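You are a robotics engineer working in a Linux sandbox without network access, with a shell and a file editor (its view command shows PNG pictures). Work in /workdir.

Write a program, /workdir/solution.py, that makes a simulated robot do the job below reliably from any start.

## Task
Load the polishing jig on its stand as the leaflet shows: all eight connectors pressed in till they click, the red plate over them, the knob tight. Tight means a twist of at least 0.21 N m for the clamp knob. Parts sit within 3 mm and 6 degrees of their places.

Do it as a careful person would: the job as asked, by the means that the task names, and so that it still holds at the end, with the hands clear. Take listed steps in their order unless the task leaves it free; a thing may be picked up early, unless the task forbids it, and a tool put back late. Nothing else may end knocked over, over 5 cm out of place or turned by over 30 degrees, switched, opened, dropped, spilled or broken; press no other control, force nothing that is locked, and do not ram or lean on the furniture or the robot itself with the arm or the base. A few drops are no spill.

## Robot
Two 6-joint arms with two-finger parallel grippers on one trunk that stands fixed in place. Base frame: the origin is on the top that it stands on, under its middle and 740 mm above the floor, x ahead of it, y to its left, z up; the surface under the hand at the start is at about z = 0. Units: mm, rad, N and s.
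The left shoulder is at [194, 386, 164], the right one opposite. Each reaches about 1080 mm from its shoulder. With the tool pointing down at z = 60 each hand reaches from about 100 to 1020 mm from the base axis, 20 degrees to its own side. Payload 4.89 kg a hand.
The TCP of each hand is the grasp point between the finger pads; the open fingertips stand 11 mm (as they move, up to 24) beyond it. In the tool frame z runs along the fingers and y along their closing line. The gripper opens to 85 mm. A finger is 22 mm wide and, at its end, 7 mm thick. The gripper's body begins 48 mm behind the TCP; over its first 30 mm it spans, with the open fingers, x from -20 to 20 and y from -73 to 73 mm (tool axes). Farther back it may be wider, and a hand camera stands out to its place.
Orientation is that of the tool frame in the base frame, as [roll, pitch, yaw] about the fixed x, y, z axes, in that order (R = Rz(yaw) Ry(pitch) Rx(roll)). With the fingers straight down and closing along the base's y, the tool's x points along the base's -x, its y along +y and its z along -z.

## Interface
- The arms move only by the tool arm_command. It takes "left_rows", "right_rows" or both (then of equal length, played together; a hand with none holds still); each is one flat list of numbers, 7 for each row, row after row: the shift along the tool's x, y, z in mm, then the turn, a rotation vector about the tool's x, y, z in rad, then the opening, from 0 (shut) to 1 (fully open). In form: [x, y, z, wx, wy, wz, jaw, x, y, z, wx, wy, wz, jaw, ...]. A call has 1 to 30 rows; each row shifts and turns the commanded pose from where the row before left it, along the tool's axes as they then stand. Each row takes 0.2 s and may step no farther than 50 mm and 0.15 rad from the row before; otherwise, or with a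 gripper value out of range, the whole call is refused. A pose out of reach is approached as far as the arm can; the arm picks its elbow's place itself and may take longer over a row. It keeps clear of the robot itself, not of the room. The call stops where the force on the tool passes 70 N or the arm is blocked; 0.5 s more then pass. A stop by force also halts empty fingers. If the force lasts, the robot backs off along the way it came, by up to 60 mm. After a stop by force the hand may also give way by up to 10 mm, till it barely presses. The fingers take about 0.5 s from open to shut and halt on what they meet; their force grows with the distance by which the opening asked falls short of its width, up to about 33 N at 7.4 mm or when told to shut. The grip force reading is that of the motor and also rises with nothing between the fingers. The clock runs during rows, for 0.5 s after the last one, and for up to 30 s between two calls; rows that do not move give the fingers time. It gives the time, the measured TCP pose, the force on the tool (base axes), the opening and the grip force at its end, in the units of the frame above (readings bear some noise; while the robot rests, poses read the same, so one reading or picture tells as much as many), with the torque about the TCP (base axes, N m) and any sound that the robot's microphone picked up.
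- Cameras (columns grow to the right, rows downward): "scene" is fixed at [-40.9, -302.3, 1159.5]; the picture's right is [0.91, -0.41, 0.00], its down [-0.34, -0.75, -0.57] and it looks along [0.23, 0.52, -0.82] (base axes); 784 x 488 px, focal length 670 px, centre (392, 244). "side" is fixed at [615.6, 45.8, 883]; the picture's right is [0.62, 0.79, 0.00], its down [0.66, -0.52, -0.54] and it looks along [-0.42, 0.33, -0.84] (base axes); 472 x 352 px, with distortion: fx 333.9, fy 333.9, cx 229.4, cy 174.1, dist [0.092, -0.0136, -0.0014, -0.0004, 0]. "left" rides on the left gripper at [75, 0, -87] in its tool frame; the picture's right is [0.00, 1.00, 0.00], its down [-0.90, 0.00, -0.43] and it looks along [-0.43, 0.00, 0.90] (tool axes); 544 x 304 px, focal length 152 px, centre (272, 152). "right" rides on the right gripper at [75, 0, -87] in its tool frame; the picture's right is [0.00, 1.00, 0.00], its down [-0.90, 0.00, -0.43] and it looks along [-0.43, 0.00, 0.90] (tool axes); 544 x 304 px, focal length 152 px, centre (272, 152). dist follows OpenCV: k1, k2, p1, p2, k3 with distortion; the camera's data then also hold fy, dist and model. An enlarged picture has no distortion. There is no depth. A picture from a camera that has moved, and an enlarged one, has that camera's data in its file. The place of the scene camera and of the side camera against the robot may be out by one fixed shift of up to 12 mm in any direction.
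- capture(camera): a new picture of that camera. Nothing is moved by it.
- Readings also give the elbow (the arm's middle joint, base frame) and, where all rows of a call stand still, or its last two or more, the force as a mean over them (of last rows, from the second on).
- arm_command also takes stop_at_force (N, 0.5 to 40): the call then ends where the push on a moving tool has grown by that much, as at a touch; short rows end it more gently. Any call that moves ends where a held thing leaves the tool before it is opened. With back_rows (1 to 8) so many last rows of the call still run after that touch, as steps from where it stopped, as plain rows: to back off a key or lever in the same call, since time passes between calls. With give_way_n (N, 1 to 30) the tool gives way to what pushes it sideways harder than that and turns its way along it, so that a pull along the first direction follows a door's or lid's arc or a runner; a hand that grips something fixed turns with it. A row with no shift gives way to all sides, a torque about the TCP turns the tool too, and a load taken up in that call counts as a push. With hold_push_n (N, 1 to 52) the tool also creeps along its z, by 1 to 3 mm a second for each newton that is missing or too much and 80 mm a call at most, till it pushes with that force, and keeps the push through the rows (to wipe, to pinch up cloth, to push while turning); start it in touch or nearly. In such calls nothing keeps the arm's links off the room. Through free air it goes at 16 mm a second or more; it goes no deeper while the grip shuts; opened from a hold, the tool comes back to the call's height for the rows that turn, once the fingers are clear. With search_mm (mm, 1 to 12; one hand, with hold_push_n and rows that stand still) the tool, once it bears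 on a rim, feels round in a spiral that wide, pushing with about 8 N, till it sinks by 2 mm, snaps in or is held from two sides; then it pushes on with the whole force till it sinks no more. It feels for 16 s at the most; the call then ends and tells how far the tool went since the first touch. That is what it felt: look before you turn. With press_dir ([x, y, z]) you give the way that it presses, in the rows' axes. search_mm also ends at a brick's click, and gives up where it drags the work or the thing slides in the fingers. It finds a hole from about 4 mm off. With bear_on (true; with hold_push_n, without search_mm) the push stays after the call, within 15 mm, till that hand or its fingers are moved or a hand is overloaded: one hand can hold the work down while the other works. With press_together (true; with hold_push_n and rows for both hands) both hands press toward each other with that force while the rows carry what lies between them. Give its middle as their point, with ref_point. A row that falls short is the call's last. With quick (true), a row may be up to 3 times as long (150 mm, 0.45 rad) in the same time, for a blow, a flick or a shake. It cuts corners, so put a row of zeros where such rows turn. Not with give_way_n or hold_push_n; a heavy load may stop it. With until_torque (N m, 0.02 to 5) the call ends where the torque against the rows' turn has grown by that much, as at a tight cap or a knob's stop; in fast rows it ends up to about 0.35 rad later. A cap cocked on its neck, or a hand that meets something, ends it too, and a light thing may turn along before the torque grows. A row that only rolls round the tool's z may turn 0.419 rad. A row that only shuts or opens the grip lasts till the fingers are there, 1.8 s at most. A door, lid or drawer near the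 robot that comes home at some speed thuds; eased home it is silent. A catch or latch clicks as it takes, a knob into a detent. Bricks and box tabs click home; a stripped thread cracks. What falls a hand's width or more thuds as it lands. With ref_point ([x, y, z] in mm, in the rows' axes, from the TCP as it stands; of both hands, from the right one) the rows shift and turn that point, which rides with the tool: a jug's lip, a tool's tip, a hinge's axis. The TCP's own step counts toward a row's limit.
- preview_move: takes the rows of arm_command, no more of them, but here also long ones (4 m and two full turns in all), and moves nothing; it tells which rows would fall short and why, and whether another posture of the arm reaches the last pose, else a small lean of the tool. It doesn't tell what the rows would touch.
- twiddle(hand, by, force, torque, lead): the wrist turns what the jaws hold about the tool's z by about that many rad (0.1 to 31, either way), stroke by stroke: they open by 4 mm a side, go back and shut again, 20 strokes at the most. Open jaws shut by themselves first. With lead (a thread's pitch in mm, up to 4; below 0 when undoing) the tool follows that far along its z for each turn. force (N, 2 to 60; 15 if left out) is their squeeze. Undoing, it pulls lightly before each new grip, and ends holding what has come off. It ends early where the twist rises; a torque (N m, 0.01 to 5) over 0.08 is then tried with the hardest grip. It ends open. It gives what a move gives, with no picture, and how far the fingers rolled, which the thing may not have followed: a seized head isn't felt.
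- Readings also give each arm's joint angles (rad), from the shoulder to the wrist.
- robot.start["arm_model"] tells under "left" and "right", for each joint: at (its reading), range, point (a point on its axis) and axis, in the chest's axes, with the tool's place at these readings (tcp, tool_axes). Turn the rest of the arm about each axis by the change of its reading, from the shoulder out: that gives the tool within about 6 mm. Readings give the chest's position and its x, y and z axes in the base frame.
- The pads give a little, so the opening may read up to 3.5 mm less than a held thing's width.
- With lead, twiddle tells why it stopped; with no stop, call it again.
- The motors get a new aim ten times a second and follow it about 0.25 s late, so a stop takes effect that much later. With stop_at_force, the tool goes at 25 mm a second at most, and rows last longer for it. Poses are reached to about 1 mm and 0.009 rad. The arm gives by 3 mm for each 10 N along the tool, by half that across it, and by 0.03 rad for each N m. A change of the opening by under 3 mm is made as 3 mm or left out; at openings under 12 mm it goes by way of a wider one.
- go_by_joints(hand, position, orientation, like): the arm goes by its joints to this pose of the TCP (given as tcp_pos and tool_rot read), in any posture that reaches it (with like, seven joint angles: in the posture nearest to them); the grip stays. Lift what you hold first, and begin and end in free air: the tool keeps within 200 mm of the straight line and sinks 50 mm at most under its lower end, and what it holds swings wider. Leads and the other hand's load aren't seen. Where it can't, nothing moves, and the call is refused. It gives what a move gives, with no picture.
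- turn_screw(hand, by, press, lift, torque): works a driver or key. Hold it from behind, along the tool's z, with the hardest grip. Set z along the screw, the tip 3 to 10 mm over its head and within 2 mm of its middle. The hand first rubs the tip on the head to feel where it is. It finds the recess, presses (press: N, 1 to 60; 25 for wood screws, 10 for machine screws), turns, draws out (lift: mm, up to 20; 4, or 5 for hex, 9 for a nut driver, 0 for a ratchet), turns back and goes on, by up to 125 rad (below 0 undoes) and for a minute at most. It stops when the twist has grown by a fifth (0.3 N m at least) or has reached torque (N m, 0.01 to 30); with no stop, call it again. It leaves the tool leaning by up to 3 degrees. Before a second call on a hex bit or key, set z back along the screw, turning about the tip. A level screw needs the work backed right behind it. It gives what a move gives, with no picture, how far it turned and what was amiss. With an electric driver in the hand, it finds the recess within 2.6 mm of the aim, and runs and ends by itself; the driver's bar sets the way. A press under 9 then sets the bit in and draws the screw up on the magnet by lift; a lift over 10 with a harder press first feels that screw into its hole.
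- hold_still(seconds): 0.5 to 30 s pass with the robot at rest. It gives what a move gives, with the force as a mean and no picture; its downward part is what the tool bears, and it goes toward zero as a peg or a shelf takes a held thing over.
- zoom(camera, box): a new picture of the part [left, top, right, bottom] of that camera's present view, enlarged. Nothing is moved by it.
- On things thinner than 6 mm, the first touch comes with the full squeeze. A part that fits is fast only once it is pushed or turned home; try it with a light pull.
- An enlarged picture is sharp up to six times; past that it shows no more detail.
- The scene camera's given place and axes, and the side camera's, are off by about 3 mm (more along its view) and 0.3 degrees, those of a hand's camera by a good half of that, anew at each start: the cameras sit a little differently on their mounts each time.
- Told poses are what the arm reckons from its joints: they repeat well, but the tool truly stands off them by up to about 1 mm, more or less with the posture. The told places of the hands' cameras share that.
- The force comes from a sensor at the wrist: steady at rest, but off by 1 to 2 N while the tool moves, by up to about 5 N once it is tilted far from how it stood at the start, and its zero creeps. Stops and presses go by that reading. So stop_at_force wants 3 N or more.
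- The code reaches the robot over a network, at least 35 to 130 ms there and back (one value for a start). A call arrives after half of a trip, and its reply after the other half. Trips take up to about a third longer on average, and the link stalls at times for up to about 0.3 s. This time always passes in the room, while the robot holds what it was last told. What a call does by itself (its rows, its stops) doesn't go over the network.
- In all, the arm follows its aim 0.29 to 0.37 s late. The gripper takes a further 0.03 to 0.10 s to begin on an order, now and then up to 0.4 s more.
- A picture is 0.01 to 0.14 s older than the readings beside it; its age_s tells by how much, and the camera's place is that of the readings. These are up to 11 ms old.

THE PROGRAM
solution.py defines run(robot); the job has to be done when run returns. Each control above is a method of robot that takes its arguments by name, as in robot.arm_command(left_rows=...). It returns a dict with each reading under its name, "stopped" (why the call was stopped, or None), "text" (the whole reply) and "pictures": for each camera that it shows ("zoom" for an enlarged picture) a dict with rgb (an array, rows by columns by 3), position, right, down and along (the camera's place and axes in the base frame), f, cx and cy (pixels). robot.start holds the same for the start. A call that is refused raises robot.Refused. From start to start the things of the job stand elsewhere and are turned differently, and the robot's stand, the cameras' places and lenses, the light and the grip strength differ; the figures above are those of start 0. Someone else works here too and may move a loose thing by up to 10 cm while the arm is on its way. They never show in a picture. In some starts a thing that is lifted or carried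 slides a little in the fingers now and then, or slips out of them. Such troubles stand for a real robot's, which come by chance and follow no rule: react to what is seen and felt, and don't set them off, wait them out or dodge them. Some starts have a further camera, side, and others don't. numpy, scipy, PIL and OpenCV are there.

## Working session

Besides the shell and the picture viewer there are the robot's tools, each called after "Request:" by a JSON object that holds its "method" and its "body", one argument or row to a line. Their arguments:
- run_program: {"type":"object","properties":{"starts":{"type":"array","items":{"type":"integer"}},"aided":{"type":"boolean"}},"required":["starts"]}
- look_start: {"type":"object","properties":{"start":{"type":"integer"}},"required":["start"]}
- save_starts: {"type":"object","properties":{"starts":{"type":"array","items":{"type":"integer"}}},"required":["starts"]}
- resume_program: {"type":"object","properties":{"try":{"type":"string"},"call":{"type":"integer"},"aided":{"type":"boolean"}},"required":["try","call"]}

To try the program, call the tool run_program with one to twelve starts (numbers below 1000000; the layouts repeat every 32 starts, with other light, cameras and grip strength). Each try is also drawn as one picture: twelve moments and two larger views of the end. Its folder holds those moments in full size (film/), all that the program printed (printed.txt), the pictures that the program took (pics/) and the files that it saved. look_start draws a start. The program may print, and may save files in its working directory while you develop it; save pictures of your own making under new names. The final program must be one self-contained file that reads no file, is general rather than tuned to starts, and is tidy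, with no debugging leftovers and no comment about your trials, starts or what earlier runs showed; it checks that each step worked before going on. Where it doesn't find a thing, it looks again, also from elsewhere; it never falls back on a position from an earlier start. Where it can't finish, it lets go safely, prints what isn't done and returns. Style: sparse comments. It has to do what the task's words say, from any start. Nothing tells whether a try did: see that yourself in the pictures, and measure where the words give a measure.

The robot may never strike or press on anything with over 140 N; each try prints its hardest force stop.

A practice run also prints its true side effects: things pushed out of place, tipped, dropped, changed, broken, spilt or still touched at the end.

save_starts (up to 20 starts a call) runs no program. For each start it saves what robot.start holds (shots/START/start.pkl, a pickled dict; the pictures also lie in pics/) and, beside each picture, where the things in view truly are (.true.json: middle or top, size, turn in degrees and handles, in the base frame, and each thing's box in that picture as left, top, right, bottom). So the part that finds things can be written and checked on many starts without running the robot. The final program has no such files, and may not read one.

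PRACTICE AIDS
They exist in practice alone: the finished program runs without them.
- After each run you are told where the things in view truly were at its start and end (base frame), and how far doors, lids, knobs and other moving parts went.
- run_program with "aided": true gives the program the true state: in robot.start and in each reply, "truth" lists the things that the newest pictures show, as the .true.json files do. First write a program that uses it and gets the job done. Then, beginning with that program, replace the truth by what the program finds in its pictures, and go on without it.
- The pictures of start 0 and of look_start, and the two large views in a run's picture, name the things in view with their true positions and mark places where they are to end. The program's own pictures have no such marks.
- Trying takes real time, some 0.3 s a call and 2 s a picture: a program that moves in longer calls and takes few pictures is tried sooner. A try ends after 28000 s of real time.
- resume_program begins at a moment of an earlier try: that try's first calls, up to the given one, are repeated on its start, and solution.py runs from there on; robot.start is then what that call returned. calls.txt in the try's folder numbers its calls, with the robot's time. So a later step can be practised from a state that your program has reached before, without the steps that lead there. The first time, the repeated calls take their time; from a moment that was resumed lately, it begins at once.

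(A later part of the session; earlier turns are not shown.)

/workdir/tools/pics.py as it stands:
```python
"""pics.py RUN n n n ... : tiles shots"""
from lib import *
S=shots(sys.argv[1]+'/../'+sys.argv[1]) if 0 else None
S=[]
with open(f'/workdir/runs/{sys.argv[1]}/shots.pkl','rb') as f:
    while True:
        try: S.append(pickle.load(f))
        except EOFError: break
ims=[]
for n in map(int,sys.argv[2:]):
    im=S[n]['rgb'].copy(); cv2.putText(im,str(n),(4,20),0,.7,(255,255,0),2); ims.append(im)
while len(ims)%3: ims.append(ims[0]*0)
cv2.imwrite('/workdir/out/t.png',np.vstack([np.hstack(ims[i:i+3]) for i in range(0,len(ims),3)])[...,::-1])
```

```bash
cd /workdir && cat src/10_shapes.py src/15_parts.py src/20_fit.py
```

```text
# ---------------------------------------------------------------- shapes

MAT, DARK, METAL, WHITE, RED, BLUE, BLACK, UNKNOWN, HOLE = range(9)
COLOURS = np.array([[115, 160, 135], [55, 55, 60], [150, 150, 150], [210, 210, 205],
                    [190, 45, 40], [40, 75, 170], [10, 10, 10], [0, 0, 0]], float)


def box(sx, sy, z0, z1, colour, at=(0, 0)):
    ring = np.array([[1, 1], [-1, 1], [-1, -1], [1, -1]]) * [sx / 2, sy / 2] + at
    return np.c_[ring, np.full(4, z0)], np.c_[ring, np.full(4, z1)], colour


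def rod(diameter, z0, z1, colour, at=(0, 0), top=None):
    n = 12 if diameter < 12 else 24 if diameter < 50 else 48
    angles = np.arange(n) * 2 * PI / n
    ring = np.c_[np.cos(angles), np.sin(angles)] / (1 + np.cos(PI / n))
    return (np.c_[ring * diameter + at, np.full(n, z0)],
            np.c_[ring * (top or diameter) + at, np.full(n, z1)], colour)


def spread(ends, spacing):
    along = ends[:, 1] - ends[:, 0]
    length = norm(along, axis=1)
    count = np.maximum(1, np.round(length / spacing)).astype(int)
    edge = np.repeat(np.arange(len(ends)), count)
    share = np.concatenate([(np.arange(n) + 0.5) / n for n in count])
    return ends[edge, 0] + along[edge] * share[:, None], (along / length[:, None])[edge]


class Shape:
    """Convex solids of one colour each; those coloured HOLE are cut out of the others."""

    def __init__(self, *solids):
        normals, offsets, self.first, ends, faces, rims = [], [], [], [], [], []
        for low, high, colour in solids:
            n, k = len(low), len(normals)
            self.first.append(k)
            sides = np.cross(np.roll(low, -1, 0) - low, high - low)
            sides /= norm(sides, axis=1)[:, None]
            normals += [*sides, [0, 0, -1], [0, 0, 1]]
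            offsets += [*(sides * low).sum(1), -low[0, 2], high[0, 2]]
            for i in range(n):
                j = (i + 1) % n
                ends += [(low[i], low[j]), (high[i], high[j]), (low[j], high[j])]
                faces += [(k + i, k + n), (k + i, k + n + 1), (k + i, k + j)]
                rims += [colour == HOLE] * 3
        self.normals, self.offsets = np.array(normals, float), np.array(offsets, float)
        self.ends, self.faces, self.rims = np.array(ends), np.array(faces), np.array(rims)
        self.colours = np.array([s[2] for s in solids])
        self.corners = self.ends[:, 0]

    @cached_property
    def skeleton(self):
        """Points along the edges, about 2 mm apart."""
        points = spread(self.ends[~self.rims], 2)[0]
        return points[np.unique(np.rint(points / 1.5), axis=0, return_index=True)[1]]

    def distance(self, points):
        """How near the nearest of the points comes; below 0 inside."""
        outside = np.maximum.reduceat(self.normals @ points.T - self.offsets[:, None], self.first)
        return outside[self.colours != HOLE].min(initial=np.inf)

    def cast(self, eye, rays):
        """Depth and colour of the first surface along each ray."""
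        slope = rays @ self.normals.T + 1e-12
        depth = (self.offsets - self.normals @ eye) / slope
        enter = np.maximum.reduceat(np.where(slope < 0, depth, -np.inf), self.first, axis=1)
        leave = np.minimum.reduceat(np.where(slope > 0, depth, np.inf), self.first, axis=1)
        solid = self.colours != HOLE
        start = enter[:, solid]
        for h in np.flatnonzero(~solid):
            inside = (enter[:, [h]] <= start + 1e-3) & (start < leave[:, [h]])
            start = np.where(inside, leave[:, [h]], start)
        start = np.where((start < leave[:, solid] - 1e-3) & (start > 0), start, np.inf)
        return start.min(1), self.colours[solid][start.argmin(1)]

    def outline(self, eye, spacing):
        """Points on the edges that may bound a colour as seen from eye, with their directions."""
        facing = self.normals @ eye > self.offsets
        turning = facing[self.faces[:, 0]] != facing[self.faces[:, 1]]
        return spread(self.ends[turning | self.rims], spacing)


# ---------------------------------------------------------------- the parts

EIGHT = tuple(range(8))
PORTS = [(40 * np.cos(k * PI / 4), 40 * np.sin(k * PI / 4)) for k in EIGHT]
SOCKETS = [(x, y) for y in (24, -24) for x in (-45, -15, 15, 45)]
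STAND_FLOOR, STAND_TOP = 22.0, 30.3
PORT_FLOOR, PORT_TOP, POST_TOP, STUD_TOP = 8.0, 18.0, 33.0, 69.0
SOCKET_FLOOR, SOCKET_TOP = 16.0, 25.0
FERRULE, BODY, CONNECTOR_LENGTH = 2.8, 25.0, 55.0
HUB_TOP, KNOB_TOP, PITCH = 22.0, 20.3, 1.25


def connector_solids(at=(0, 0), z=0.0):
    return [box(9, 7.7, z + FERRULE, z + BODY, BLUE, at),
            rod(7.1, z + BODY, z + CONNECTOR_LENGTH, BLUE, at, top=3.5)]


@lru_cache
def jig_with(filled):
    # The jig's polished sides mirror the mat, so only its top face makes an outline.
    return Shape(box(120, 104, 7.5, PORT_FLOOR, METAL), rod(18, PORT_FLOOR, POST_TOP, METAL),
                 rod(8, POST_TOP, STUD_TOP, METAL),
                 *[box(15.4, 14.4, PORT_FLOOR, PORT_TOP, DARK, p) for p in PORTS],
                 *[box(9.4, 8.4, PORT_FLOOR, PORT_TOP, HOLE, PORTS[k]) for k in EIGHT if k not in filled],
                 *[solid for k in filled for solid in connector_solids(PORTS[k], PORT_FLOOR)])


@lru_cache
def holder_with(filled):
    return Shape(box(131.6, 87.8, 0, 15.5, WHITE),
                 *[box(16, 14.6, 15.5, SOCKET_TOP, WHITE, p) for p in SOCKETS],
                 *[solid for k in filled for solid in connector_solids(SOCKETS[k], SOCKET_FLOOR)])


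STAND = Shape(box(175.3, 126.6, 0, 6, DARK), box(131.4, 115.6, 6, STAND_TOP, DARK),
              box(121.2, 105.2, STAND_FLOOR, STAND_TOP, HOLE))
PLATE = Shape(rod(102, 0, 4.2, RED), rod(28, 4.2, HUB_TOP, RED),
              *[rod(9.8, 0, 4.2, HOLE, p) for p in PORTS])
KNOB = Shape(rod(30.4, 6.7, KNOB_TOP, DARK), rod(20, 0, 6.7, DARK),
             rod(10.2, KNOB_TOP - 0.1, KNOB_TOP + 0.02, BLACK))
CONNECTOR = Shape(*connector_solids())


# ---------------------------------------------------------------- pictures

class View:
    """A picture with its camera; blind lists the (shape, pose) that hide parts of it."""

    def __init__(self, picture, frame=None, blind=()):
        self.rgb, self.blind = picture["rgb"], list(blind)
        self.f, self.centre = picture["f"], np.array([picture["cx"], picture["cy"]])
        self.frame = told_frame(picture) if frame is None else frame
        self.size = np.array(self.rgb.shape[1::-1])
        self.smooth = cv2.GaussianBlur(self.rgb.astype(np.float32), (0, 0), 0.8)

    @cached_property
    def maps(self):
        return colour_maps(self.rgb)

    @property
    def eye(self):
        return self.frame[:3, 3]

    def project(self, points):
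        local = apply(inv(self.frame), points)
        return self.centre + self.f * local[..., :2] / np.maximum(local[..., 2:], 1e-3)

    def rays(self, pixels):
        local = np.c_[(pixels - self.centre) / self.f, np.ones(len(pixels))]
        return local @ self.frame[:3, :3].T

    def shows(self, pixels, margin=0):
        return ((pixels > margin) & (pixels < self.size - margin)).all(-1)

    def sample(self, pixels, image=None):
        grid = np.clip(pixels - 0.5, -9, 9999).astype(np.float32)
        return cv2.remap(self.smooth if image is None else image, grid[..., 0], grid[..., 1],
                         cv2.INTER_LINEAR, borderMode=cv2.BORDER_REPLICATE)

    def expected(self, pixels, things):
        """The colour that things, standing on the mat, would give at each pixel."""
        rays = self.rays(pixels)
        nearest, seen = np.full(len(rays), np.inf), np.full(len(rays), MAT)
        for shape, T in [*things, *self.blind]:
            depth, colour = shape.cast(apply(inv(T), self.eye), rays @ T[:3, :3])
            seen = np.where(depth < nearest, colour, seen)
            nearest = np.minimum(depth, nearest)
        return seen, nearest


def told_frame(picture):
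    axes = np.c_[picture["right"], picture["down"], picture["along"]]
    return pose(picture["position"], Rotation.from_matrix(axes).as_matrix())


STEP = 0.5


class Edges:
    """Where a shape should show colour borders in a view, and the picture's contrast across them."""

    def __init__(self, view, shape, T, others, reach):
        scale = view.f / apply(inv(view.frame), T[:3, 3])[2]
        points, along = shape.outline(apply(inv(T), view.eye), 5 / scale)
        pixels = view.project(apply(T, points))
        tangent = view.project(apply(T, points + 0.1 * along)) - pixels
        stretch = norm(tangent, axis=1)
        normal = tangent[:, ::-1] * [1, -1] / (stretch[:, None] + 1e-9)
        keep = view.shows(pixels, 4) & (stretch > 0.02 * scale)
        points, pixels, normal = points[keep], pixels[keep], normal[keep]

        across = np.array([-2, -0.1, 0.1, 2])[:, None, None]
        seen, depth = view.expected((pixels + across * normal).reshape(-1, 2), [(shape, T), *others])
        seen, depth = seen.reshape(4, -1), depth.reshape(4, -1)
        own = apply(inv(view.frame), apply(T, points))[:, 2]
        keep = ((seen[0] == seen[1]) & (seen[2] == seen[3]) & (seen[1] != seen[2])
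                & (seen != UNKNOWN).all(0) & (depth[1:3].min(0) > own - 1.5))
        self.view, self.points, self.normal = view, points[keep], normal[keep]
        self.pixels, self.sides = pixels[keep], seen[1:3, keep].T

        change = COLOURS[self.sides[:, 1]] - COLOURS[self.sides[:, 0]]
        black = (self.sides == DARK).any(1, keepdims=True)
        weight = change - np.where(black, 0.5, 0.85) * change.mean(1, keepdims=True)
        weight /= (weight * change).sum(1, keepdims=True)
        self.half = int(max(3, reach * scale) / STEP)
        offsets = np.arange(-self.half - 2, self.half + 3) * STEP
        grid = self.pixels[:, None] + offsets[:, None] * self.normal[:, None]
        aside = self.normal[:, None, ::-1] * [1, -1]
        self.contrast = np.zeros((len(grid), 2 * self.half + 1))
        self.brighter = np.zeros(len(grid))
        if len(grid):
            colour = sum(view.sample(grid + k * aside) for k in (-1.5, 0, 1.5)) / 3
            rise = colour[:, 4:] - colour[:, :-4]
            self.contrast = np.einsum("nkc,nc->nk", rise, weight)
            self.brighter = np.tanh(rise[:, self.half].mean(1) / 10)

    def shift(self, T):
        return ((self.view.project(apply(T, self.points)) - self.pixels) * self.normal).sum(1)

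    def slopes(self, T, axes):
        steps = np.diag([0.1] * 3 + [1e-3] * 3)[axes]
        return np.stack([self.shift(nudged(T, s)) / s.sum() for s in steps], 1)

    def peaks(self):
        """The offset in pixels of the strongest border across each point, and whether it is clear."""
        n = np.arange(len(self.contrast))
        best = self.contrast[:, 1:-1].argmax(1) + 1
        a, b, c = (self.contrast[n, best + k] for k in (-1, 0, 1))
        fine = np.clip(0.5 * (a - c) / np.minimum(a - 2 * b + c, -1e-9), -1, 1)
        return (best + fine - self.half) * STEP, (b > 0.07) & (b >= a) & (b >= c)


@dataclass
class Fit:
    T: np.ndarray
    score: float
    count: int


# Each round of a fit: how far from the shape's edges it looks in mm, and how far off one may be in pixels.
FINE = ((0.8, 2.0), (0.8, 1.2), (0.8, 0.8), (0.8, 0.6))
ROUGH = ((12, 16), (8, 10), (5, 6), (3, 4), (1.5, 2.5))


def fit(views, shape, T, others, reach, swing, loose, rounds=FINE):
    """Moves a shape onto its edges in the views, searching reach mm and swing rad round T.

    loose gives how far each of the six ways to move is to be expected (0: not at all);
    score is the share of the shape's edges that were found in the end.
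    """
    loose = np.array(loose, float)
    if reach:
        T = coarse_fit(views, shape, T, others, reach, swing)
    start, axes = T, np.flatnonzero(loose)
    score, count = 0.0, 0
    for margin, width in rounds:
        edges = [Edges(view, shape, T, others, margin) for view in views]
        count = sum(len(e.points) for e in edges)
        if count < 12:
            return Fit(T, 0.0, count)
        offset, clear = (np.concatenate(x) for x in zip(*(e.peaks() for e in edges)))
        # The last unknown is how far bright areas bleed into dark ones.
        slopes = np.vstack([np.c_[e.slopes(T, axes), e.brighter] for e in edges])
        moved = step_between(start, T)
        prior = np.diag(1 / np.r_[loose[axes], 0.3] ** 2)
        step = np.zeros(len(axes) + 1)
        for _ in range(5):
            weight = clear / (1 + ((offset - slopes @ step) / width) ** 2) ** 2
            step = np.linalg.solve(slopes.T * weight @ slopes + prior,
                                   slopes.T * weight @ offset - prior @ np.r_[moved[axes], 0])
        T = nudged(T, np.eye(6)[:, axes] @ step[:-1])
        score = np.mean(clear & (np.abs(offset - slopes @ step) < 1.2))
    return Fit(T, float(score), count)


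def coarse_fit(views, shape, T, others, reach, swing):
    """The shift in x and y and the turn about z, on a grid, that put the most edges on borders."""
    radius = np.abs(shape.corners[:, :2]).max()
    shifts = np.linspace(-reach, reach, 21)
    swings = np.linspace(-swing, swing, 2 * int(min(7, swing * radius / 0.7)) + 1)
    swings -= swings.mean()
    grid = np.stack(np.meshgrid(shifts, shifts, swings), -1).reshape(-1, 3)
    votes = -1e-3 * np.abs(grid).sum(1)
    for view in views:
        edges = Edges(view, shape, T, others, 1.5 * reach + swing * radius)
        if len(edges.points):
            strength = cv2.blur(np.clip(edges.contrast, 0, 0.25), (5, 1))
            index = np.rint(edges.slopes(T, [0, 1, 5]) @ grid.T / STEP).astype(int) + edges.half
            votes += np.take_along_axis(strength, np.clip(index, 0, 2 * edges.half), 1).sum(0)
    dx, dy, dyaw = grid[votes.argmax()]
    return nudged(T, np.array([dx, dy, 0, 0, 0, dyaw]))
```

```bash
cd /workdir && cat src/30_find.py src/35_loose.py; cat tools/dbg.py; cat tools/ev; ls; ls tools
```

```text
# ---------------------------------------------------------------- spotting parts from afar

def ramp(x, low, high):
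    return np.clip((x - low) / (high - low), 0, 1)


def colour_maps(rgb):
    """How much each pixel looks like each material, with the mat as the reference for the light."""
    image = cv2.GaussianBlur(rgb.astype(np.float32), (0, 0), 0.6) + 4
    r, g, b = cv2.split(image)
    green = (g > 1.15 * r) & (g < 2.2 * r) & (g > 0.95 * b) & (g > 70)
    usual = np.median(image[green], 0) if green.mean() > 0.01 else COLOURS[MAT]
    small = cv2.resize(np.dstack([image, np.ones_like(g)]) * green[..., None], None,
                       fx=1 / 8, fy=1 / 8, interpolation=cv2.INTER_AREA)
    small = cv2.GaussianBlur(small, (0, 0), 7)
    local = (small[..., :3] + 0.02 * usual) / (small[..., 3:] + 0.02)
    image = image / cv2.resize(local, g.shape[::-1]) * COLOURS[MAT]
    r, g, b = np.moveaxis(np.log(image), 2, 0)
    light = image.mean(2) / COLOURS[MAT].mean()
    red = ramp(r - g, 0.25, 0.6)
    blue = ramp(b - g, 0.15, 0.4) * ramp(b - r, 0.4, 0.7)
    mat = ramp(g - r, 0.1, 0.22) * ramp(g - b, -0.03, 0.06) * ramp(light, 0.4, 0.55)
    grey = np.clip(1 - red - blue - mat, 0, 1)
    maps = dict(mat=mat, red=red, blue=blue, grey=grey, dark=grey * ramp(-light, -1.0, -0.7),
                pale=grey * ramp(light, 0.7, 1.0), shade=np.log(light),
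                tint=ramp(image @ [-0.5, -0.5, 1], 22, 62))
    return {name: m.astype(np.float32) for name, m in maps.items()}


def circle(radius, n=16, phase=0.0):
    angles = np.arange(n) * 2 * PI / n + phase
    return radius * np.c_[np.cos(angles), np.sin(angles)]


def patch(sx, sy, n=7):
    x, y = np.meshgrid(np.linspace(-sx / 2, sx / 2, n), np.linspace(-sy / 2, sy / 2, n))
    return np.c_[x.ravel(), y.ravel()]


def border(sx, sy, n=9):
    points = patch(sx, sy, n)
    return points[(np.abs(points) > [sx / 2 - 0.01, sy / 2 - 0.01]).any(1)]


@dataclass
class Part:
    """clues: (map, height, points that should have it, points that shouldn't, worst, best).

    tilts are the slants at which it may come to lie after a fall.
    """
    name: str
    shape: Shape
    radius: float
    period: float
    yaws: int
    clues: list
    tilts: tuple = (0, 0.25)


NOWHERE = np.zeros((0, 2))
AROUND_PORTS = np.vstack([p + border(11, 10, 3) for p in np.array(PORTS)])
PARTS = {part.name: part for part in [
    Part("stand", STAND, 108, PI, 24, [
        ("dark", 15, patch(160, 110), NOWHERE, 0.4, 0.95),
        ("dark", 12, border(164, 114), border(192, 144), 0.2, 0.9),
        ("mat", 10, border(204, 156), NOWHERE, 0.0, 0.7)]),
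    Part("jig", jig_with(()), 80, PI, 24, [
        ("grey", 8, patch(108, 92), NOWHERE, 0.5, 0.9),
        ("mat", 8, border(132, 116), border(110, 94), 0.1, 0.9),
        ("shade", 14, np.vstack([circle(42, 8, PI / 8), circle(22, 8)]), AROUND_PORTS, 0.03, 0.4)]),
    Part("holder", holder_with(EIGHT), 80, PI, 24, [
        ("pale", 15, np.vstack([patch(120, 8), border(122, 78)]), NOWHERE, 0.2, 0.7),
        ("blue", 36, np.array(SOCKETS), NOWHERE, -0.3, 0.6),
        ("mat", 10, border(150, 106), border(122, 78), 0.1, 0.8)]),
    Part("plate", PLATE, 52, PI / 4, 1, [
        ("red", 4, np.vstack([circle(15), circle(30), circle(46)]), circle(58), 0.4, 0.9),
        ("mat", 2, circle(64), NOWHERE, 0.0, 0.7)], (0, 0.45, 1.0)),
    Part("knob", KNOB, 16, 2 * PI, 1, [
        ("dark", 14, np.vstack([circle(5, 6), circle(11)]), NOWHERE, 0.5, 0.95),
        ("shade", 12, circle(23), circle(9), 0.2, 0.8),
        ("mat", 12, circle(26), NOWHERE, 0.1, 0.8)], (0, 0.7, PI / 2))]}
CELL = 2.5


def plan_grid(low, high, cell):
    xs, ys = (np.arange(a, b, cell) for a, b in zip(low, high))
    return np.stack(np.meshgrid(xs, ys), -1)


def flatten(view, image, grid, z):
    """An image of the view, laid on the level plane at height z; also where the view covers it."""
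    pixels = view.project(np.dstack([grid, np.full(grid.shape[:2], z)]))
    return view.sample(pixels, image), view.shows(pixels)


def stencil(plus, minus, yaw):
    half = int(norm(np.vstack([plus, minus]), axis=1).max() / CELL) + 1
    kernel = np.zeros((2 * half + 1,) * 2, np.float32)
    for points, sign in ((plus, 1), (minus, -1)):
        i, j = (np.rint(points @ turn([0, 0, yaw])[:2, :2].T / CELL).astype(int) + half).T
        np.add.at(kernel, (j, i), sign / max(1, len(points)))
    return kernel


def likeness(view, part, clues, grid, height=0.0):
    """How well the clues fit a level part at each of its yaws and each place of the grid."""
    scores = np.ones((part.yaws, *grid.shape[:2]), np.float32)
    for name, z, plus, minus, worst, best in clues:
        layer = np.multiply(*flatten(view, view.maps[name], grid, height + z))
        for k, score in enumerate(scores):
            kernel = stencil(plus, minus, k * part.period / part.yaws)
            value = cv2.filter2D(layer, -1, kernel, borderType=cv2.BORDER_CONSTANT)
            score *= ramp(value, worst, best) + 0.1 * ramp(value, best, 2 * best - worst)
    return scores


def spot(view, part, low, high, most=3):
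    """The likeliest places (score, pose) of a part on the bench between two corners."""
    grid = plan_grid(np.array(low) - part.radius, np.array(high) + part.radius, CELL)
    scores = likeness(view, part, part.clues, grid)
    top = scores.max(0) * ((grid >= low) & (grid <= high)).all(2)
    found = []
    while len(found) < most and top.max() > 0.03:
        j, i = np.unravel_index(top.argmax(), top.shape)
        found.append((float(top[j, i]), upright(*grid[j, i], 0, scores[:, j, i].argmax() * part.period / part.yaws)))
        top[norm(grid - grid[j, i], axis=2) < max(40, part.radius)] = 0
    return found


def fit_tumbled(views, part, shape, near, others, seat):
    """The pose of a part that may lie in its seat or at any height and slant, from views from several sides."""
    grid = plan_grid(near[:2] - 60 - part.radius, near[:2] + 60 + part.radius, CELL)
    clues, heights = [clue for clue in part.clues if clue[0] != "mat"], np.arange(0, 100, 7)
    votes = np.array([np.prod([likeness(view, part, clues, grid, z) + 0.05 for view in views], 0) for z in heights])
    level, k, j, i = np.unravel_index(votes.argmax(), votes.shape)
    middle = pose([0, 0, clues[0][1]])
    centre = upright(*grid[j, i], heights[level], k * part.period / part.yaws) @ middle
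    starts = [centre @ pose([0, 0, 0], turn([*axis, 0])) @ upright(0, 0, 0, yaw) @ inv(middle)
              for yaw in ((0, PI / 2) if part.yaws > 1 else (0,))
              for tilt in part.tilts for axis in circle(tilt, 1 + int(4 * bool(tilt) + 4 * tilt))]
    starts += [seat] * int(gap(seat, pose(near)) < 60)

    def refined(T, rounds):
        return fit(views, shape, T, others, 0, 0, (20, 20, 20, 0.5, 0.5, 0.5), rounds)

    def merit(found):
        return found.score * min(1, found.count / 110) * (found.T[2, 2] > -0.3)

    rough = sorted((refined(T, ROUGH) for T in starts), key=merit)
    spins = (0, -PI / 12, PI / 12) if part.name == "plate" else (0,)
    return max((refined(f.T @ upright(0, 0, 0, spin), ROUGH[2:] + FINE) for f in rough[-4:] for spin in spins), key=merit)


# ---------------------------------------------------------------- a connector that lies astray

BODY_MIDDLE = pose([0, 0, 14])
STANDING = 0.12


def beyond(view, pixels, T):
    """How far the pixels lie outside the silhouette of a connector at T, in mm."""
    gaps = []
    for low, high, _ in connector_solids():
        corners = view.project(apply(T, np.vstack([low, high])))
        ring = corners[cv2.convexHull(corners.astype(np.float32), returnPoints=False).ravel()]
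        normals = (np.roll(ring, -1, 0) - ring)[:, ::-1] * [1, -1]
        normals /= norm(normals, axis=1)[:, None] + 1e-9
        gaps.append((pixels @ normals.T - (ring * normals).sum(1)).max(1))
    return np.min(gaps, 0) * apply(inv(view.frame), T[:3, 3])[2] / view.f


class OddBlue:
    """The blue in a view that the known connectors don't account for."""

    def __init__(self, view, connectors, things):
        self.view, self.things = view, things
        self.pixels = plan_grid((0.5, 0.5), view.size, 1)
        self.known = np.zeros(self.pixels.shape[:2], bool)
        for T in connectors:
            near = self.around(T, 45)
            self.known[near] |= beyond(view, self.pixels[near], T) < 2.5
        self.blue = view.maps["tint"] * ~self.known

    def around(self, T, radius):
        middle = apply(T, [0, 0, CONNECTOR_LENGTH / 2])
        scale = self.view.f / max(50, apply(inv(self.view.frame), middle)[2])
        return norm(self.pixels - self.view.project(middle), axis=2) < radius * scale

    def blobs(self):
        """Where each patch of blue would lie if it were a little above the bench."""
        _, _, stats, middles = cv2.connectedComponentsWithStats((self.blue > 0.4).astype(np.uint8))
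        rays = self.view.rays(middles[1:] + 0.5)
        depth = (20 - self.view.eye[2]) / np.minimum(rays[:, 2], -1e-3)
        area = stats[1:, cv2.CC_STAT_AREA] * (depth / self.view.f) ** 2
        return (self.view.eye + rays * depth[:, None])[(area > 25) & (area < 1200)]

    def at(self, points):
        pixels = self.view.project(points)
        return self.view.sample(pixels, cv2.GaussianBlur(self.blue + np.float32(0.3) * self.known, (0, 0), 4)) * self.view.shows(pixels)

    def evidence(self, T, margin):
        """The pixels round a connector at T that can tell about it, and their blue."""
        near = self.around(T, 45) & ~self.known
        near[::2] = False
        pixels, blue = self.pixels[near], self.blue[near]
        near = beyond(self.view, pixels, T) < margin
        pixels, blue = pixels[near], blue[near]
        own = self.view.expected(pixels, [(CONNECTOR, T)])
        hidden = (own[0] != MAT) & (self.view.expected(pixels, self.things)[1] <= own[1])
        return pixels[~hidden | (blue > 0.5)], blue[~hidden | (blue > 0.5)]


def pointing(axis):
    """A turn that takes z to the axis and keeps y level."""
    return turn([0, 0, np.arctan2(axis[1], axis[0])]) @ turn([0, np.arccos(np.clip(axis[2], -1, 1)), 0])


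def fit_silhouette(sights, T, widths):
    """Moves a connector onto the blue, with edges of these softnesses in turn; the score is the overlap."""
    for width in widths:
        seen = [(sight.view, *sight.evidence(T, 4 + 6 * width)) for sight in sights]
        blue, middle = np.concatenate([s[2] for s in seen]), T @ BODY_MIDDLE

        def moved(step):
            return nudged(middle, step * [1, 1, 1, 0.05, 0.05, 0.05]) @ inv(BODY_MIDDLE)

        def cover(step):
            return np.concatenate([expit(-beyond(view, pixels, moved(step)) / width) for view, pixels, _ in seen])

        step = least_squares(lambda s: np.r_[cover(s - 1) - blue, 0.1 * (s - 1)], np.ones(6), diff_step=0.02, max_nfev=12).x - 1
        T, model = moved(step), cover(step)
    return Fit(T, np.minimum(model, blue).sum() / (np.maximum(model, blue).sum() + 1), int(blue.sum()))


def fit_stray(sights, near):
    """The pose of a connector close to a point, from views of it from several sides."""
    level = plan_grid(near[:2] - 40, near[:2] + 40, 2).reshape(-1, 2)
    points = np.stack([np.c_[level, np.full(len(level), z)] for z in range(3, 70, 2)])
    votes = np.prod([sight.at(points) + 0.1 for sight in sights], 0)
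    votes *= 1 - norm(level - near[:2], axis=1) / 150
    middle = points.reshape(-1, 3)[votes.argmax()]
    axes = np.array([[*heading * np.sin(tilt), np.cos(tilt)]
                     for tilt in np.arange(0, 2.2, PI / 16) for heading in circle(1, 1 + int(36 * np.sin(tilt)))])
    lines = middle + np.linspace(-8, 36, 12)[:, None] * axes[:, None]
    axis = axes[np.prod([sight.at(lines) + 0.1 for sight in sights], 0).sum(1).argmax()]
    starts = [pose(middle + along * axis, pointing(way)) @ inv(BODY_MIDDLE)
              for along, way in ((0, axis), (20, -axis), (0, (0, 0, 1)))]
    best = max((fit_silhouette(sights, T, (1.5, 0.7)) for T in starts), key=lambda f: f.score)
    return max((fit_silhouette(sights, best.T @ upright(0, 0, 0, roll), (0.5, 0.25)) for roll in np.arange(4) * PI / 4),
               key=lambda f: f.score)


def settled(T, things):
    """A connector's pose with its faces level or upright, lowered or raised onto what lies under it."""
    if tilt_of(T) < STANDING and T[2, 2] > 0:
        T = upright(*apply(T, [0, 0, 14]) - [0, 0, 14], yaw_of(T))
    else:
        T = pose(T[:3, 3], pointing(T[:3, 2]))
    along = np.arange(0, CONNECTOR_LENGTH + 1, 2.5)
    points = apply(T, along[:, None] * [0, 0, 1])
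    points[:, 2] -= np.where(along <= BODY, 4.2, 2.8) * np.sin(tilt_of(T))
    gaps, eye = points[:, 2], points.mean(0) + [0, 0, 5000]
    for shape, P in things:
        depth = shape.cast(apply(inv(P), eye), (points - eye) @ P[:3, :3])[0]
        gaps = np.minimum(gaps, (depth - 1) * 5000)
    return shifted(T, z=-gaps.min()) if abs(gaps.min()) < 4 else T


import pickle as _pk, time as _time
np.set_printoptions(suppress=True, linewidth=200, precision=2)
SHOTS = []
_T0 = _time.time()
def _fmt(x):
    if isinstance(x, Fit): return f"{_fmt(x.T)} sc {x.score:.2f} n {x.count}"
    if isinstance(x, np.ndarray) and x.shape == (4, 4): return f"[{x[0,3]:.1f} {x[1,3]:.1f} {x[2,3]:.1f} y{np.degrees(yaw_of(x)):.1f} t{np.degrees(tilt_of(x)):.1f}]"
    if isinstance(x, np.ndarray) and x.ndim == 1: return '[' + ' '.join(f'{v:.2f}' if abs(v) < 10 else f'{v:.1f}' for v in x) + ']'
    return round(float(x), 2) if isinstance(x, (float, np.floating)) else x
def note(*a):
    with open('log.txt', 'a') as f: print(*map(_fmt, a), file=f)
_look = Hand.look
def _look2(self, *a, **k):
    v = _look(self, *a, **k)
    d = dict(rgb=v.rgb, f=v.f, cx=v.centre[0], cy=v.centre[1], frame=v.frame, tcp=self.tcp, w=self.opening, hand=self.name, t=self.time, mount=self.mount)
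    with open('shots.pkl', 'ab') as f: _pk.dump(d, f)
    SHOTS.append(1); v.n = len(SHOTS) - 1
    return v
Hand.look = _look2
_read = Hand.read
def _read2(self, r):
    _read(self, r); self.time = r['time']
    extra = {k[:40]: (v[:150].replace('stopped in ', '').replace('the force on the tool changed by as much as was asked; the commanded pose now lies', 'FORCE')[:110] if isinstance(v, str) else v) for k, v in r.items() if not k.startswith(('hardest', 'stops so', 'left_', 'right_', 'chest', 'stopped in', 'left j', 'right j')) and k not in ('text', 'time', 'pictures', 'truth', 'arm_model') and v}
    note('!' if extra else '.', r['time'], self.name[0], self.tcp[:3, 3], 'f', self.force, 'tq', self.torque, 'w', self.opening, extra or '')
    return r
Hand.read = _read2
_cal = Hand.calibrate
def _cal2(self):
    _cal(self); note('CAL', self.name, self.calibration, self.mount[:3, 3] - CAMERA_MOUNT[:3, 3])
Hand.calibrate = _cal2
_run = run
def run(robot):
    try: _run(robot)
    finally: note('REAL', _time.time() - _T0)
TRUTH = [[]]
_TN = dict(jig='eight-port jig', plate='hold-down plate', knob='clamp knob', connector='unpolished connector')
_MID = dict(jig=34.5, plate=11, knob=10, connector=27.5)
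class _Spy:
    def __init__(s, r): s.r = r; s.start = r.start; s.Refused = r.Refused
    def __getattr__(s, k):
        f = getattr(s.r, k)
        def g(**kw):
            out = f(**kw)
            if k in ('zoom', 'capture') and 'truth' in out: TRUTH[0] = out['truth']
            return out
        return g
def true_held(tool, name, held):
    if not len(TRUTH[0]): return ''
    L = TRUTH[0]['things'] if isinstance(TRUTH[0], dict) else TRUTH[0]
    p = apply(tool @ held, [0, 0, _MID[name]])
    L = [t for t in L if t['name'] == _TN[name]]
    if not L: return ''
    t = min(L, key=lambda t: norm(t['centre'] - p))
    return f"{_fmt((t['centre'] - p) @ tool[:3, :3])} yaw {wrap(t['yaw'] - np.degrees(yaw_of(tool @ held)), 180):.0f} tilt {t.get('tilt')}"
def checkpoint(job, label):
    t = max(h.time for h in job.hands)
    note('STEP', label, t)
    st = dict(job={k: v for k, v in vars(job).items() if k not in ('robot', 'hands', 'active', 'room')}, active=job.active and job.active.name, time=t, label=label)
    for h in job.hands: st[h.name] = {k: getattr(h, k) for k in ('mount', 'calibration', 'camera_errors', 'jaw', 'aim', 'first_swing')}
    start = {**job.robot.start, 'pictures': {k: {**v, 'rgb': v['rgb'][:0]} for k, v in job.robot.start['pictures'].items()}}
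    with open('states.pkl', 'ab') as f: _pk.dump((start, st), f)
def slipped(job, step): pass
_run2 = run
def run(robot): _run2(_Spy(robot))
def undo_test(*a): pass
def sabotage(*a): pass
def wedge_test(goal, load): return goal
#!/bin/bash
# ev RUN [from to]: the events of a run
grep -n -E '^(STEP|SETBACK|STRAY|PLAN|KNOB|  (gripped|set down|stray again|pushed|pressed|in hand))' /workdir/runs/$1/log.txt | cut -c1-190 | sed -n "${2:-1},${3:-9999}p"
__pycache__
build.sh
exp1.py
exp2.py
exp3.py
exp4.py
exp5.py
exp6.py
exp7.py
out
pics
runs
shim.py
shots
solution.py
src
start0
tools
ba.py
ba2.py
base.py
dbg.py
ev
geo.py
lg
lib.py
mkshim.py
mont.py
pics.py
snaps.py
stray_data.py
summ.py
t_cal.py
t_con.py
t_flip.py
t_house.py
t_knob.py
t_lay.py
t_lay0.py
t_plan.py
t_right.py
t_spot.py
t_stray.py
t_tum0.py
t_tum1.py
which.py
```

```bash
cd /workdir && ls runs | tail -12; grep -n -E 'match stand|TUMBLED|FOUND|SETBACK' runs/021_start8/log.txt | cut -c1-170 | head -40; echo; grep -n -E 'TUMBLED|SETBACK|FOUND plate' runs/021_start18/log.txt | cut -c1-220 | tail -8; echo;  grep -n -E 'TUMBLED|SETBACK|FOUND knob|PLAN|out of reach|set down' runs/021_start13/log.txt | cut -c1-200 | tail -32
```

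```text
020_start8
021_start1
021_start13
021_start18
021_start19
021_start21
021_start23
021_start24
021_start25
021_start27
021_start5
021_start8
12:  match stand 2 [300.0 419.2 0.6 y90.1 t0.0] sc 0.98 n 207
13:FOUND stand [300.0 419.2 0.6 y90.1 t0.0]
21:FOUND jig [242.5 694.8 0.1 y101.5 t0.0]
25:  match stand 6 [300.2 419.3 -0.6 y90.1 t0.0] sc 0.90 n 174
40:SETBACK load_jig let go on purpose
50:TUMBLED jig [8, 9, 10] [276.5 529.3 20.0] [296.9 557.2 15.1 y119.2 t14.6] sc 0.98 n 507 true [0.24 0.15 -0.51] yaw -0 tilt 14
51:FOUND jig [296.9 557.2 15.1 y119.2 t14.6]
55:  match stand 11 [300.0 413.9 -0.8 y90.1 t0.0] sc 0.71 n 175
70:SETBACK load_jig let go on purpose
79:TUMBLED jig [13, 14, 15] [300.8 410.4 20.0] [300.2 412.2 25.7 y90.5 t3.3] sc 0.88 n 695 true [-0.19 -0.21 -0.19] yaw -0 tilt 3
80:FOUND jig [300.2 412.2 25.7 y90.5 t3.3]
84:  match stand 16 [300.4 410.0 -0.5 y90.0 t0.0] sc 0.72 n 142
119:FOUND holder [258.9 260.2 0.2 y93.3 t0.0]
199:TUMBLED jig [27, 28, 29] [299.5 409.5 20.0] [299.6 408.7 26.4 y89.6 t3.3] sc 0.85 n 613 true [0.31 0.26 -0.80] yaw -1 tilt 3
200:FOUND jig [299.6 408.7 26.4 y89.6 t3.3]
204:  match stand 30 [300.9 409.9 -0.3 y90.0 t0.0] sc 0.79 n 114
283:SETBACK load_connector the jig has moved
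290:FOUND holder [259.2 260.0 0.2 y93.2 t0.0]
295:FOUND knob [333.8 534.9 0.0 y0.0 t0.0]
302:FOUND plate [500.9 688.5 0.1 y15.3 t0.0]
354:TUMBLED jig [50, 51, 52] [300.1 410.2 20.0] [299.8 408.9 25.7 y90.0 t3.3] sc 0.94 n 609 true [0.16 0.14 -0.17] yaw -0 tilt 3
355:FOUND jig [299.8 408.9 25.7 y90.0 t3.3]
359:  match stand 53 [300.5 410.4 -0.1 y90.0 t0.0] sc 0.80 n 114
390:SETBACK load_connector the jig has moved
397:FOUND holder [259.7 260.0 0.3 y92.6 t0.0]
449:TUMBLED jig [65, 66, 67] [300.5 410.5 20.0] [300.4 409.0 26.6 y90.0 t3.5] sc 0.78 n 615 true [-0.20 0.84 -1.02] yaw 0 tilt 3
450:FOUND jig [300.4 409.0 26.6 y90.0 t3.5]
454:  match stand 68 [300.4 410.4 -0.1 y90.0 t0.0] sc 0.79 n 114
485:SETBACK load_connector the jig has moved
492:FOUND holder [260.1 260.2 0.1 y92.5 t0.0]
540:TUMBLED jig [80, 81, 82] [300.6 409.9 20.0] [300.5 408.6 26.1 y90.1 t3.5] sc 0.88 n 611 true [0.61 0.34 -0.58] yaw -0 tilt 3
541:FOUND jig [300.5 408.6 26.1 y90.1 t3.5]
545:  match stand 83 [300.5 410.2 -0.2 y90.0 t0.0] sc 0.80 n 115
588:SETBACK load_connector the jig has moved
595:FOUND holder [259.9 259.9 0.3 y92.5 t0.0]
644:TUMBLED jig [96, 97, 98] [300.5 410.1 20.0] [300.4 408.6 26.2 y90.1 t3.5] sc 0.82 n 610 true [-0.24 0.28 -0.67] yaw -0 tilt 3
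645:FOUND jig [300.4 408.6 26.2 y90.1 t3.5]
649:  match stand 99 [300.6 410.0 0.0 y90.0 t0.0] sc 0.78 n 115
683:SETBACK load_connector the jig has moved
690:FOUND holder [260.0 260.3 0.3 y92.4 t0.0]

421:FOUND plate [420.0 -112.0 0.1 y-19.3 t0.0]
440:SETBACK load_plate let go on purpose
449:TUMBLED plate [43, 44, 45] [299.8 -80.0 20.0] [359.5 -106.8 22.5 y-18.2 t50.3] sc 0.25 n 117 true [-0.56 11.3 20.4] yaw 84 tilt 63

790:  set down [-0.20 0.22 -2.17 -0.01 0.01 -0.00]
794:SETBACK load_knob the knob had to be set down on its way
803:TUMBLED knob [114, 115, 116] [300.0 613.0 20.0] [297.4 611.8 15.2 y3.8 t89.0] sc 0.73 n 110 true [0.44 0.20 0.01] yaw -4 tilt 90
804:FOUND knob [297.4 611.8 15.2 y3.8 t89.0]
806:  out of reach left None 21 16 [210.2 0.65 119.2 2.32 183.4]
811:  out of reach right None 21 16 [885.9 1.14 802.1 2.79 166.5]
817:  out of reach left None 10 33 [242.3 0.57 149.1 2.26 197.2]
821:  out of reach left None 11 33 [176.5 0.73 89.8 2.36 174.8]
826:  out of reach right None 11 33 [875.7 1.17 794.5 2.75 165.2]
827:SETBACK load_knob neither arm can bring the knob to its place
836:TUMBLED knob [118, 119, 120] [297.4 611.8 20.0] [297.3 612.0 14.8 y0.3 t89.4] sc 0.73 n 102 true [0.51 0.01 0.34] yaw -0 tilt 90
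837:FOUND knob [297.3 612.0 14.8 y0.3 t89.4]
841:  out of reach left None 5 16 [201.3 0.68 111.4 2.34 181.4]
846:  out of reach right None 5 16 [885.4 1.15 801.9 2.78 167.2]
850:  out of reach left None 2 33 [233.6 0.60 141.2 2.28 195.7]
854:  out of reach left None 3 33 [166.8 0.77 81.4 2.38 172.5]
859:  out of reach right None 3 33 [875.5 1.18 794.6 2.73 165.0]
860:SETBACK load_knob neither arm can bring the knob to its place
869:TUMBLED knob [122, 123, 124] [297.3 612.0 20.0] [297.4 612.0 14.7 y1.8 t89.8] sc 0.84 n 102 true [0.31 -0.04 0.33] yaw -2 tilt 90
870:FOUND knob [297.4 612.0 14.7 y1.8 t89.8]
874:  out of reach left None 19 16 [196.6 0.70 107.4 2.34 180.7]
879:  out of reach right None 19 16 [885.4 1.15 802.0 2.76 167.9]
883:  out of reach left None 9 33 [229.1 0.61 137.3 2.28 195.5]
884:SETBACK load_knob neither arm can bring the knob to its place
893:TUMBLED knob [126, 127, 128] [297.4 612.0 20.0] [297.2 611.9 15.1 y0.8 t89.4] sc 0.79 n 104 true [0.73 0.09 -0.03] yaw -1 tilt 90
894:FOUND knob [297.2 611.9 15.1 y0.8 t89.4]
896:  out of reach left None 13 16 [209.6 0.66 118.8 2.33 184.7]
901:  out of reach right None 13 16 [887.3 1.14 803.2 2.80 168.3]
907:  out of reach left None 6 33 [241.6 0.58 148.7 2.27 198.3]
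911:  out of reach left None 7 33 [175.8 0.74 89.3 2.38 176.4]
916:  out of reach right None 7 33 [877.4 1.17 795.7 2.75 167.2]
917:SETBACK load_knob neither arm can bring the knob to its place
```

```bash
cd /workdir && cat tools/lib.py tools/t_tum1.py tools/t_lay.py; cat tools/summ.py
```

```text
import sys,pickle,glob,json,time,os; sys.path.insert(0,'/workdir/tools')
for _f in sorted(glob.glob('/workdir/src/*.py')): exec(compile(open(_f).read(),_f,'exec'))
from geo import tile
np.set_printoptions(suppress=True,linewidth=200,precision=2)
NAMES={'eight-port jig':'jig','hold-down plate':'plate','clamp knob':'knob','connector holder':'holder'}
def truth(s):
    T={};con=set();leaf=set()
    for f in glob.glob(f'/workdir/shots/{s}/pics/*.true.json'):
        for t in json.load(open(f))['things']:
            if t['name'] in NAMES: T[NAMES[t['name']]]=(*t['centre'][:2],t['yaw'])
            if t['name']=='unpolished connector': con.add((*t['centre'][:2],t['yaw']))
    if 'holder' not in T and len(con)==8: T['holder']=tuple(np.mean(list(con),0))
    return T
def draw(v,shape,T,others=(),sc=1,im=None):
    e=Edges(v,shape,T,others,.8); im=cv2.resize(v.rgb,None,fx=sc,fy=sc) if im is None else im
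    if not len(e.points): return im
    o,c=e.peaks()
    for p,k,oo in zip(e.pixels,c,o): cv2.circle(im,tuple(np.round((p*sc-.5)*8).astype(int)),6,(255,255,0) if k and abs(oo)<1.2 else (255,0,255),-1,cv2.LINE_AA,3)
    return im
def shots(run):
    out=[]
    with open(glob.glob(f'/workdir/runs/{run}*')[0]+'/shots.pkl','rb') as f:
        while True:
            try: out.append(pickle.load(f))
            except EOFError: return out
def sview(c): return View(c,c['frame'])
def note(*a): pass
def true_held(*a): return ''
def loadall(path):
    out=[]
    with open(path,'rb') as f:
        while True:
            try: out.append(pickle.load(f))
            except EOFError: return out
class _R: pass
def job_at(run,k):
    start,st=loadall(f'/workdir/runs/{run}/states.pkl')[k]; rb=_R(); rb.start=start; j=Job(rb)
    for a,v in st['job'].items(): setattr(j,a,v)
    j.map_room(); j.active=next((h for h in j.hands if h.name==st['active']),None); return j
def V(c): return View(c,c['frame'],[(gripper(round(c['w'])),c['tcp']@SIDEWAYS)])
def overlay(sights,T):
    row=[]
    for s in sights:
        im=s.view.rgb.copy(); d=beyond(s.view,s.pixels.reshape(-1,2),T).reshape(304,544); im[np.abs(d)<.2]=(255,255,0)
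        c=s.view.project(apply(T,[0,0,27.5])); row.append(cv2.resize(cv2.getRectSubPix(im,(200,200),tuple(map(float,c))),None,fx=2,fy=2))
    return np.hstack(row)
from lib import *
import re
def cases():
    for s in (0,1,5,8,10,13,15,18):
        run=f'020_start{s}'; k=-1; seen=set()
        for l in open(f'/workdir/runs/{run}/log.txt'):
            if l.startswith('STEP'): k+=1
            m=re.match(r'TUMBLED (\w+) \[([\d, ]+)\] \[(\S+) (\S+) (\S+)\] \[(\S+) (\S+) (\S+) y(\S+) t(\S+)\] sc (\S+) n \d+ true \[(\S+) (\S+) (\S+)\] yaw \S+ tilt (\S+)',l)
            if m: yield run,k,m
if __name__=='__main__':
  part=int(sys.argv[1]); last=None; n=0
  for run,k,m in cases():
    name=m[1]; ns=eval(m[2]); near=np.array([float(m[i]) for i in (3,4,5)]); old=np.array([float(m[i]) for i in (6,7,8)]); off=np.array([float(m[i]) for i in (12,13,14)])
    if norm((old+off-near)[:2])>(115 if name!='knob' else 95): continue
    n+=1
    if n%2!=part: continue
    if last!=run: S=loadall(f'/workdir/runs/{run}/shots.pkl'); last=run
    j=job_at(run,k); j.where.pop(name,None)
    if name=='jig': j.where.setdefault('stand',job_at(run,1).where['stand'])
    t=time.time(); f=fit_tumbled([V(S[i]) for i in ns],PARTS[name],j.shape(name),near,j.things(),j.seat_pose(name))
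    print(run[4:],name,ns[0],'old',old,m[10],m[11],'off',off.round(),'tilt',m[15],'| new',f.T[:3,3].round(1),round(np.degrees(np.arccos(f.T[2,2]))),round(f.score,2),f.count,round(time.time()-t),flush=True)
from lib import *
Hand.can_work=lambda h,t,p,o:h.squeeze(t,o)<3 and h.posture(t)[0]>176+.4*max(0,71-t[2,3]) and h.posture(t)[2]>135; Hand.keep_off=lambda *a:None
class Stop(Exception): pass
def prep(run,k=-1):
    j=job_at(run,k); start=loadall(f'/workdir/runs/{run}/states.pkl')[k][0]
    S=loadall(f'/workdir/runs/{run}/shots.pkl')
    mat=j.bare.copy()
    for n,T in j.where.items(): mat&=norm(BENCH-T[:2,3],axis=2)>PARTS[n].radius
    def free(radius=40):
        room=BENCH_CELL*distance_transform_edt(mat); merit=np.minimum(room,100)-norm(BENCH-j.where['stand'][:2,3],axis=2)/12
        for hand in j.hands: room[norm(BENCH-hand.shoulder[:2],axis=2)<240]=0
        spots=[]
        while len(spots)<8 and (room>radius).any():
            spots.append(BENCH[room>radius][merit[room>radius].argmax()]); room[norm(BENCH-spots[-1],axis=2)<70]=0
        return spots
    j.free_spots=free
    def prepare(*a): raise Stop
    j.prepare=prepare; return j,S
def note(*a):
    if a[0]=='PLAN': print('   ',*[round(x,2) if isinstance(x,float) else x for x in a])
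def lay(j,name):
    t=time.time()
    try: j.lay_flat(name)
    except Stop: print(name,'planned',time.time()-t)
    except Failed as e: print(e,time.time()-t)
for run,name,ns,near in (('020_start0','knob',(67,68,69),(300,320,20)),('020_start13','knob',(177,178,179),(379,429,20)),('020_start18','plate',(45,46,47),(340,-144,20))):
    j,S=prep(run); j.where.pop(name,None)
    j.where[name]=fit_tumbled([V(S[i]) for i in ns],PARTS[name],j.shape(name),np.array(near),j.things(),j.seat_pose(name)).T
    lay(j,name)
j,S=prep('020_start13'); j.where['knob']=upright(450,480,0)@KNOB_FLIPPED; lay(j,'knob')
for k in range(0,8): j.where['knob']=upright(430,330,0)@KNOB_SIDES[k]; lay(j,'knob')
j,S=prep('020_start5'); T=upright(267.4,392.9,5.9,.26); j.strays=[T]; t=time.time(); print(j.plan_righting(T) is not None,time.time()-t)
import json,glob,pickle,numpy as np
for s in range(32):
    d=pickle.load(open(f'shots/{s}/start.pkl','rb'))
    T={}
    for f in glob.glob(f'shots/{s}/pics/*.true.json'):
        for t in json.load(open(f))['things']:
            T[(t['name'],tuple(t['centre']))]=t
    print('==',s,list(d['pictures']),'L',d['left_tcp_pos'],'R',d['right_tcp_pos'],'chest',d['chest position'],d['chest axes'][0], 'scene',d['pictures']['scene']['position'],d['pictures']['scene']['f'])
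    o=[]
    for (n,c),t in sorted(T.items()):
        if n in('eight-port jig','hold-down plate','clamp knob','connector holder','leaflet'):
            o.append(f"{n.split()[-1]} {[int(x) for x in c]} y{t['yaw']:.0f}"+(f" {[int(x) for x in t['size']]}" if s<4 else ''))
    print('   ','; '.join(o))
    print('   ',sorted(set(n for n,c in T if n not in ('eight-port jig','hold-down plate','clamp knob','connector holder','leaflet'))))
```

```bash
cd /workdir/tools && python3 pics.py 021_start18 43 44 45 && tail -5 ../runs/021_start18/log.txt | cut -c1-200
```

```text
. 610.6 l [302.0 783.4 300.5] f [0.30 -0.10 0.60] tq [0.01 0.04 0.02] w 84.7 
. 611.5 l [302.2 783.2 300.7] f [0.35 0.08 0.53] tq [-0.03 0.05 0.02] w 84.7 
. 612.6 l [302.2 783.2 300.6] f [0.30 0.06 0.48] tq [-0.03 0.04 0.01] w 84.7 
. 613.8 l [302.2 783.2 300.6] f [0.28 0.07 0.46] tq [-0.01 0.03 0.01] w 84.7 
REAL 709.83
```

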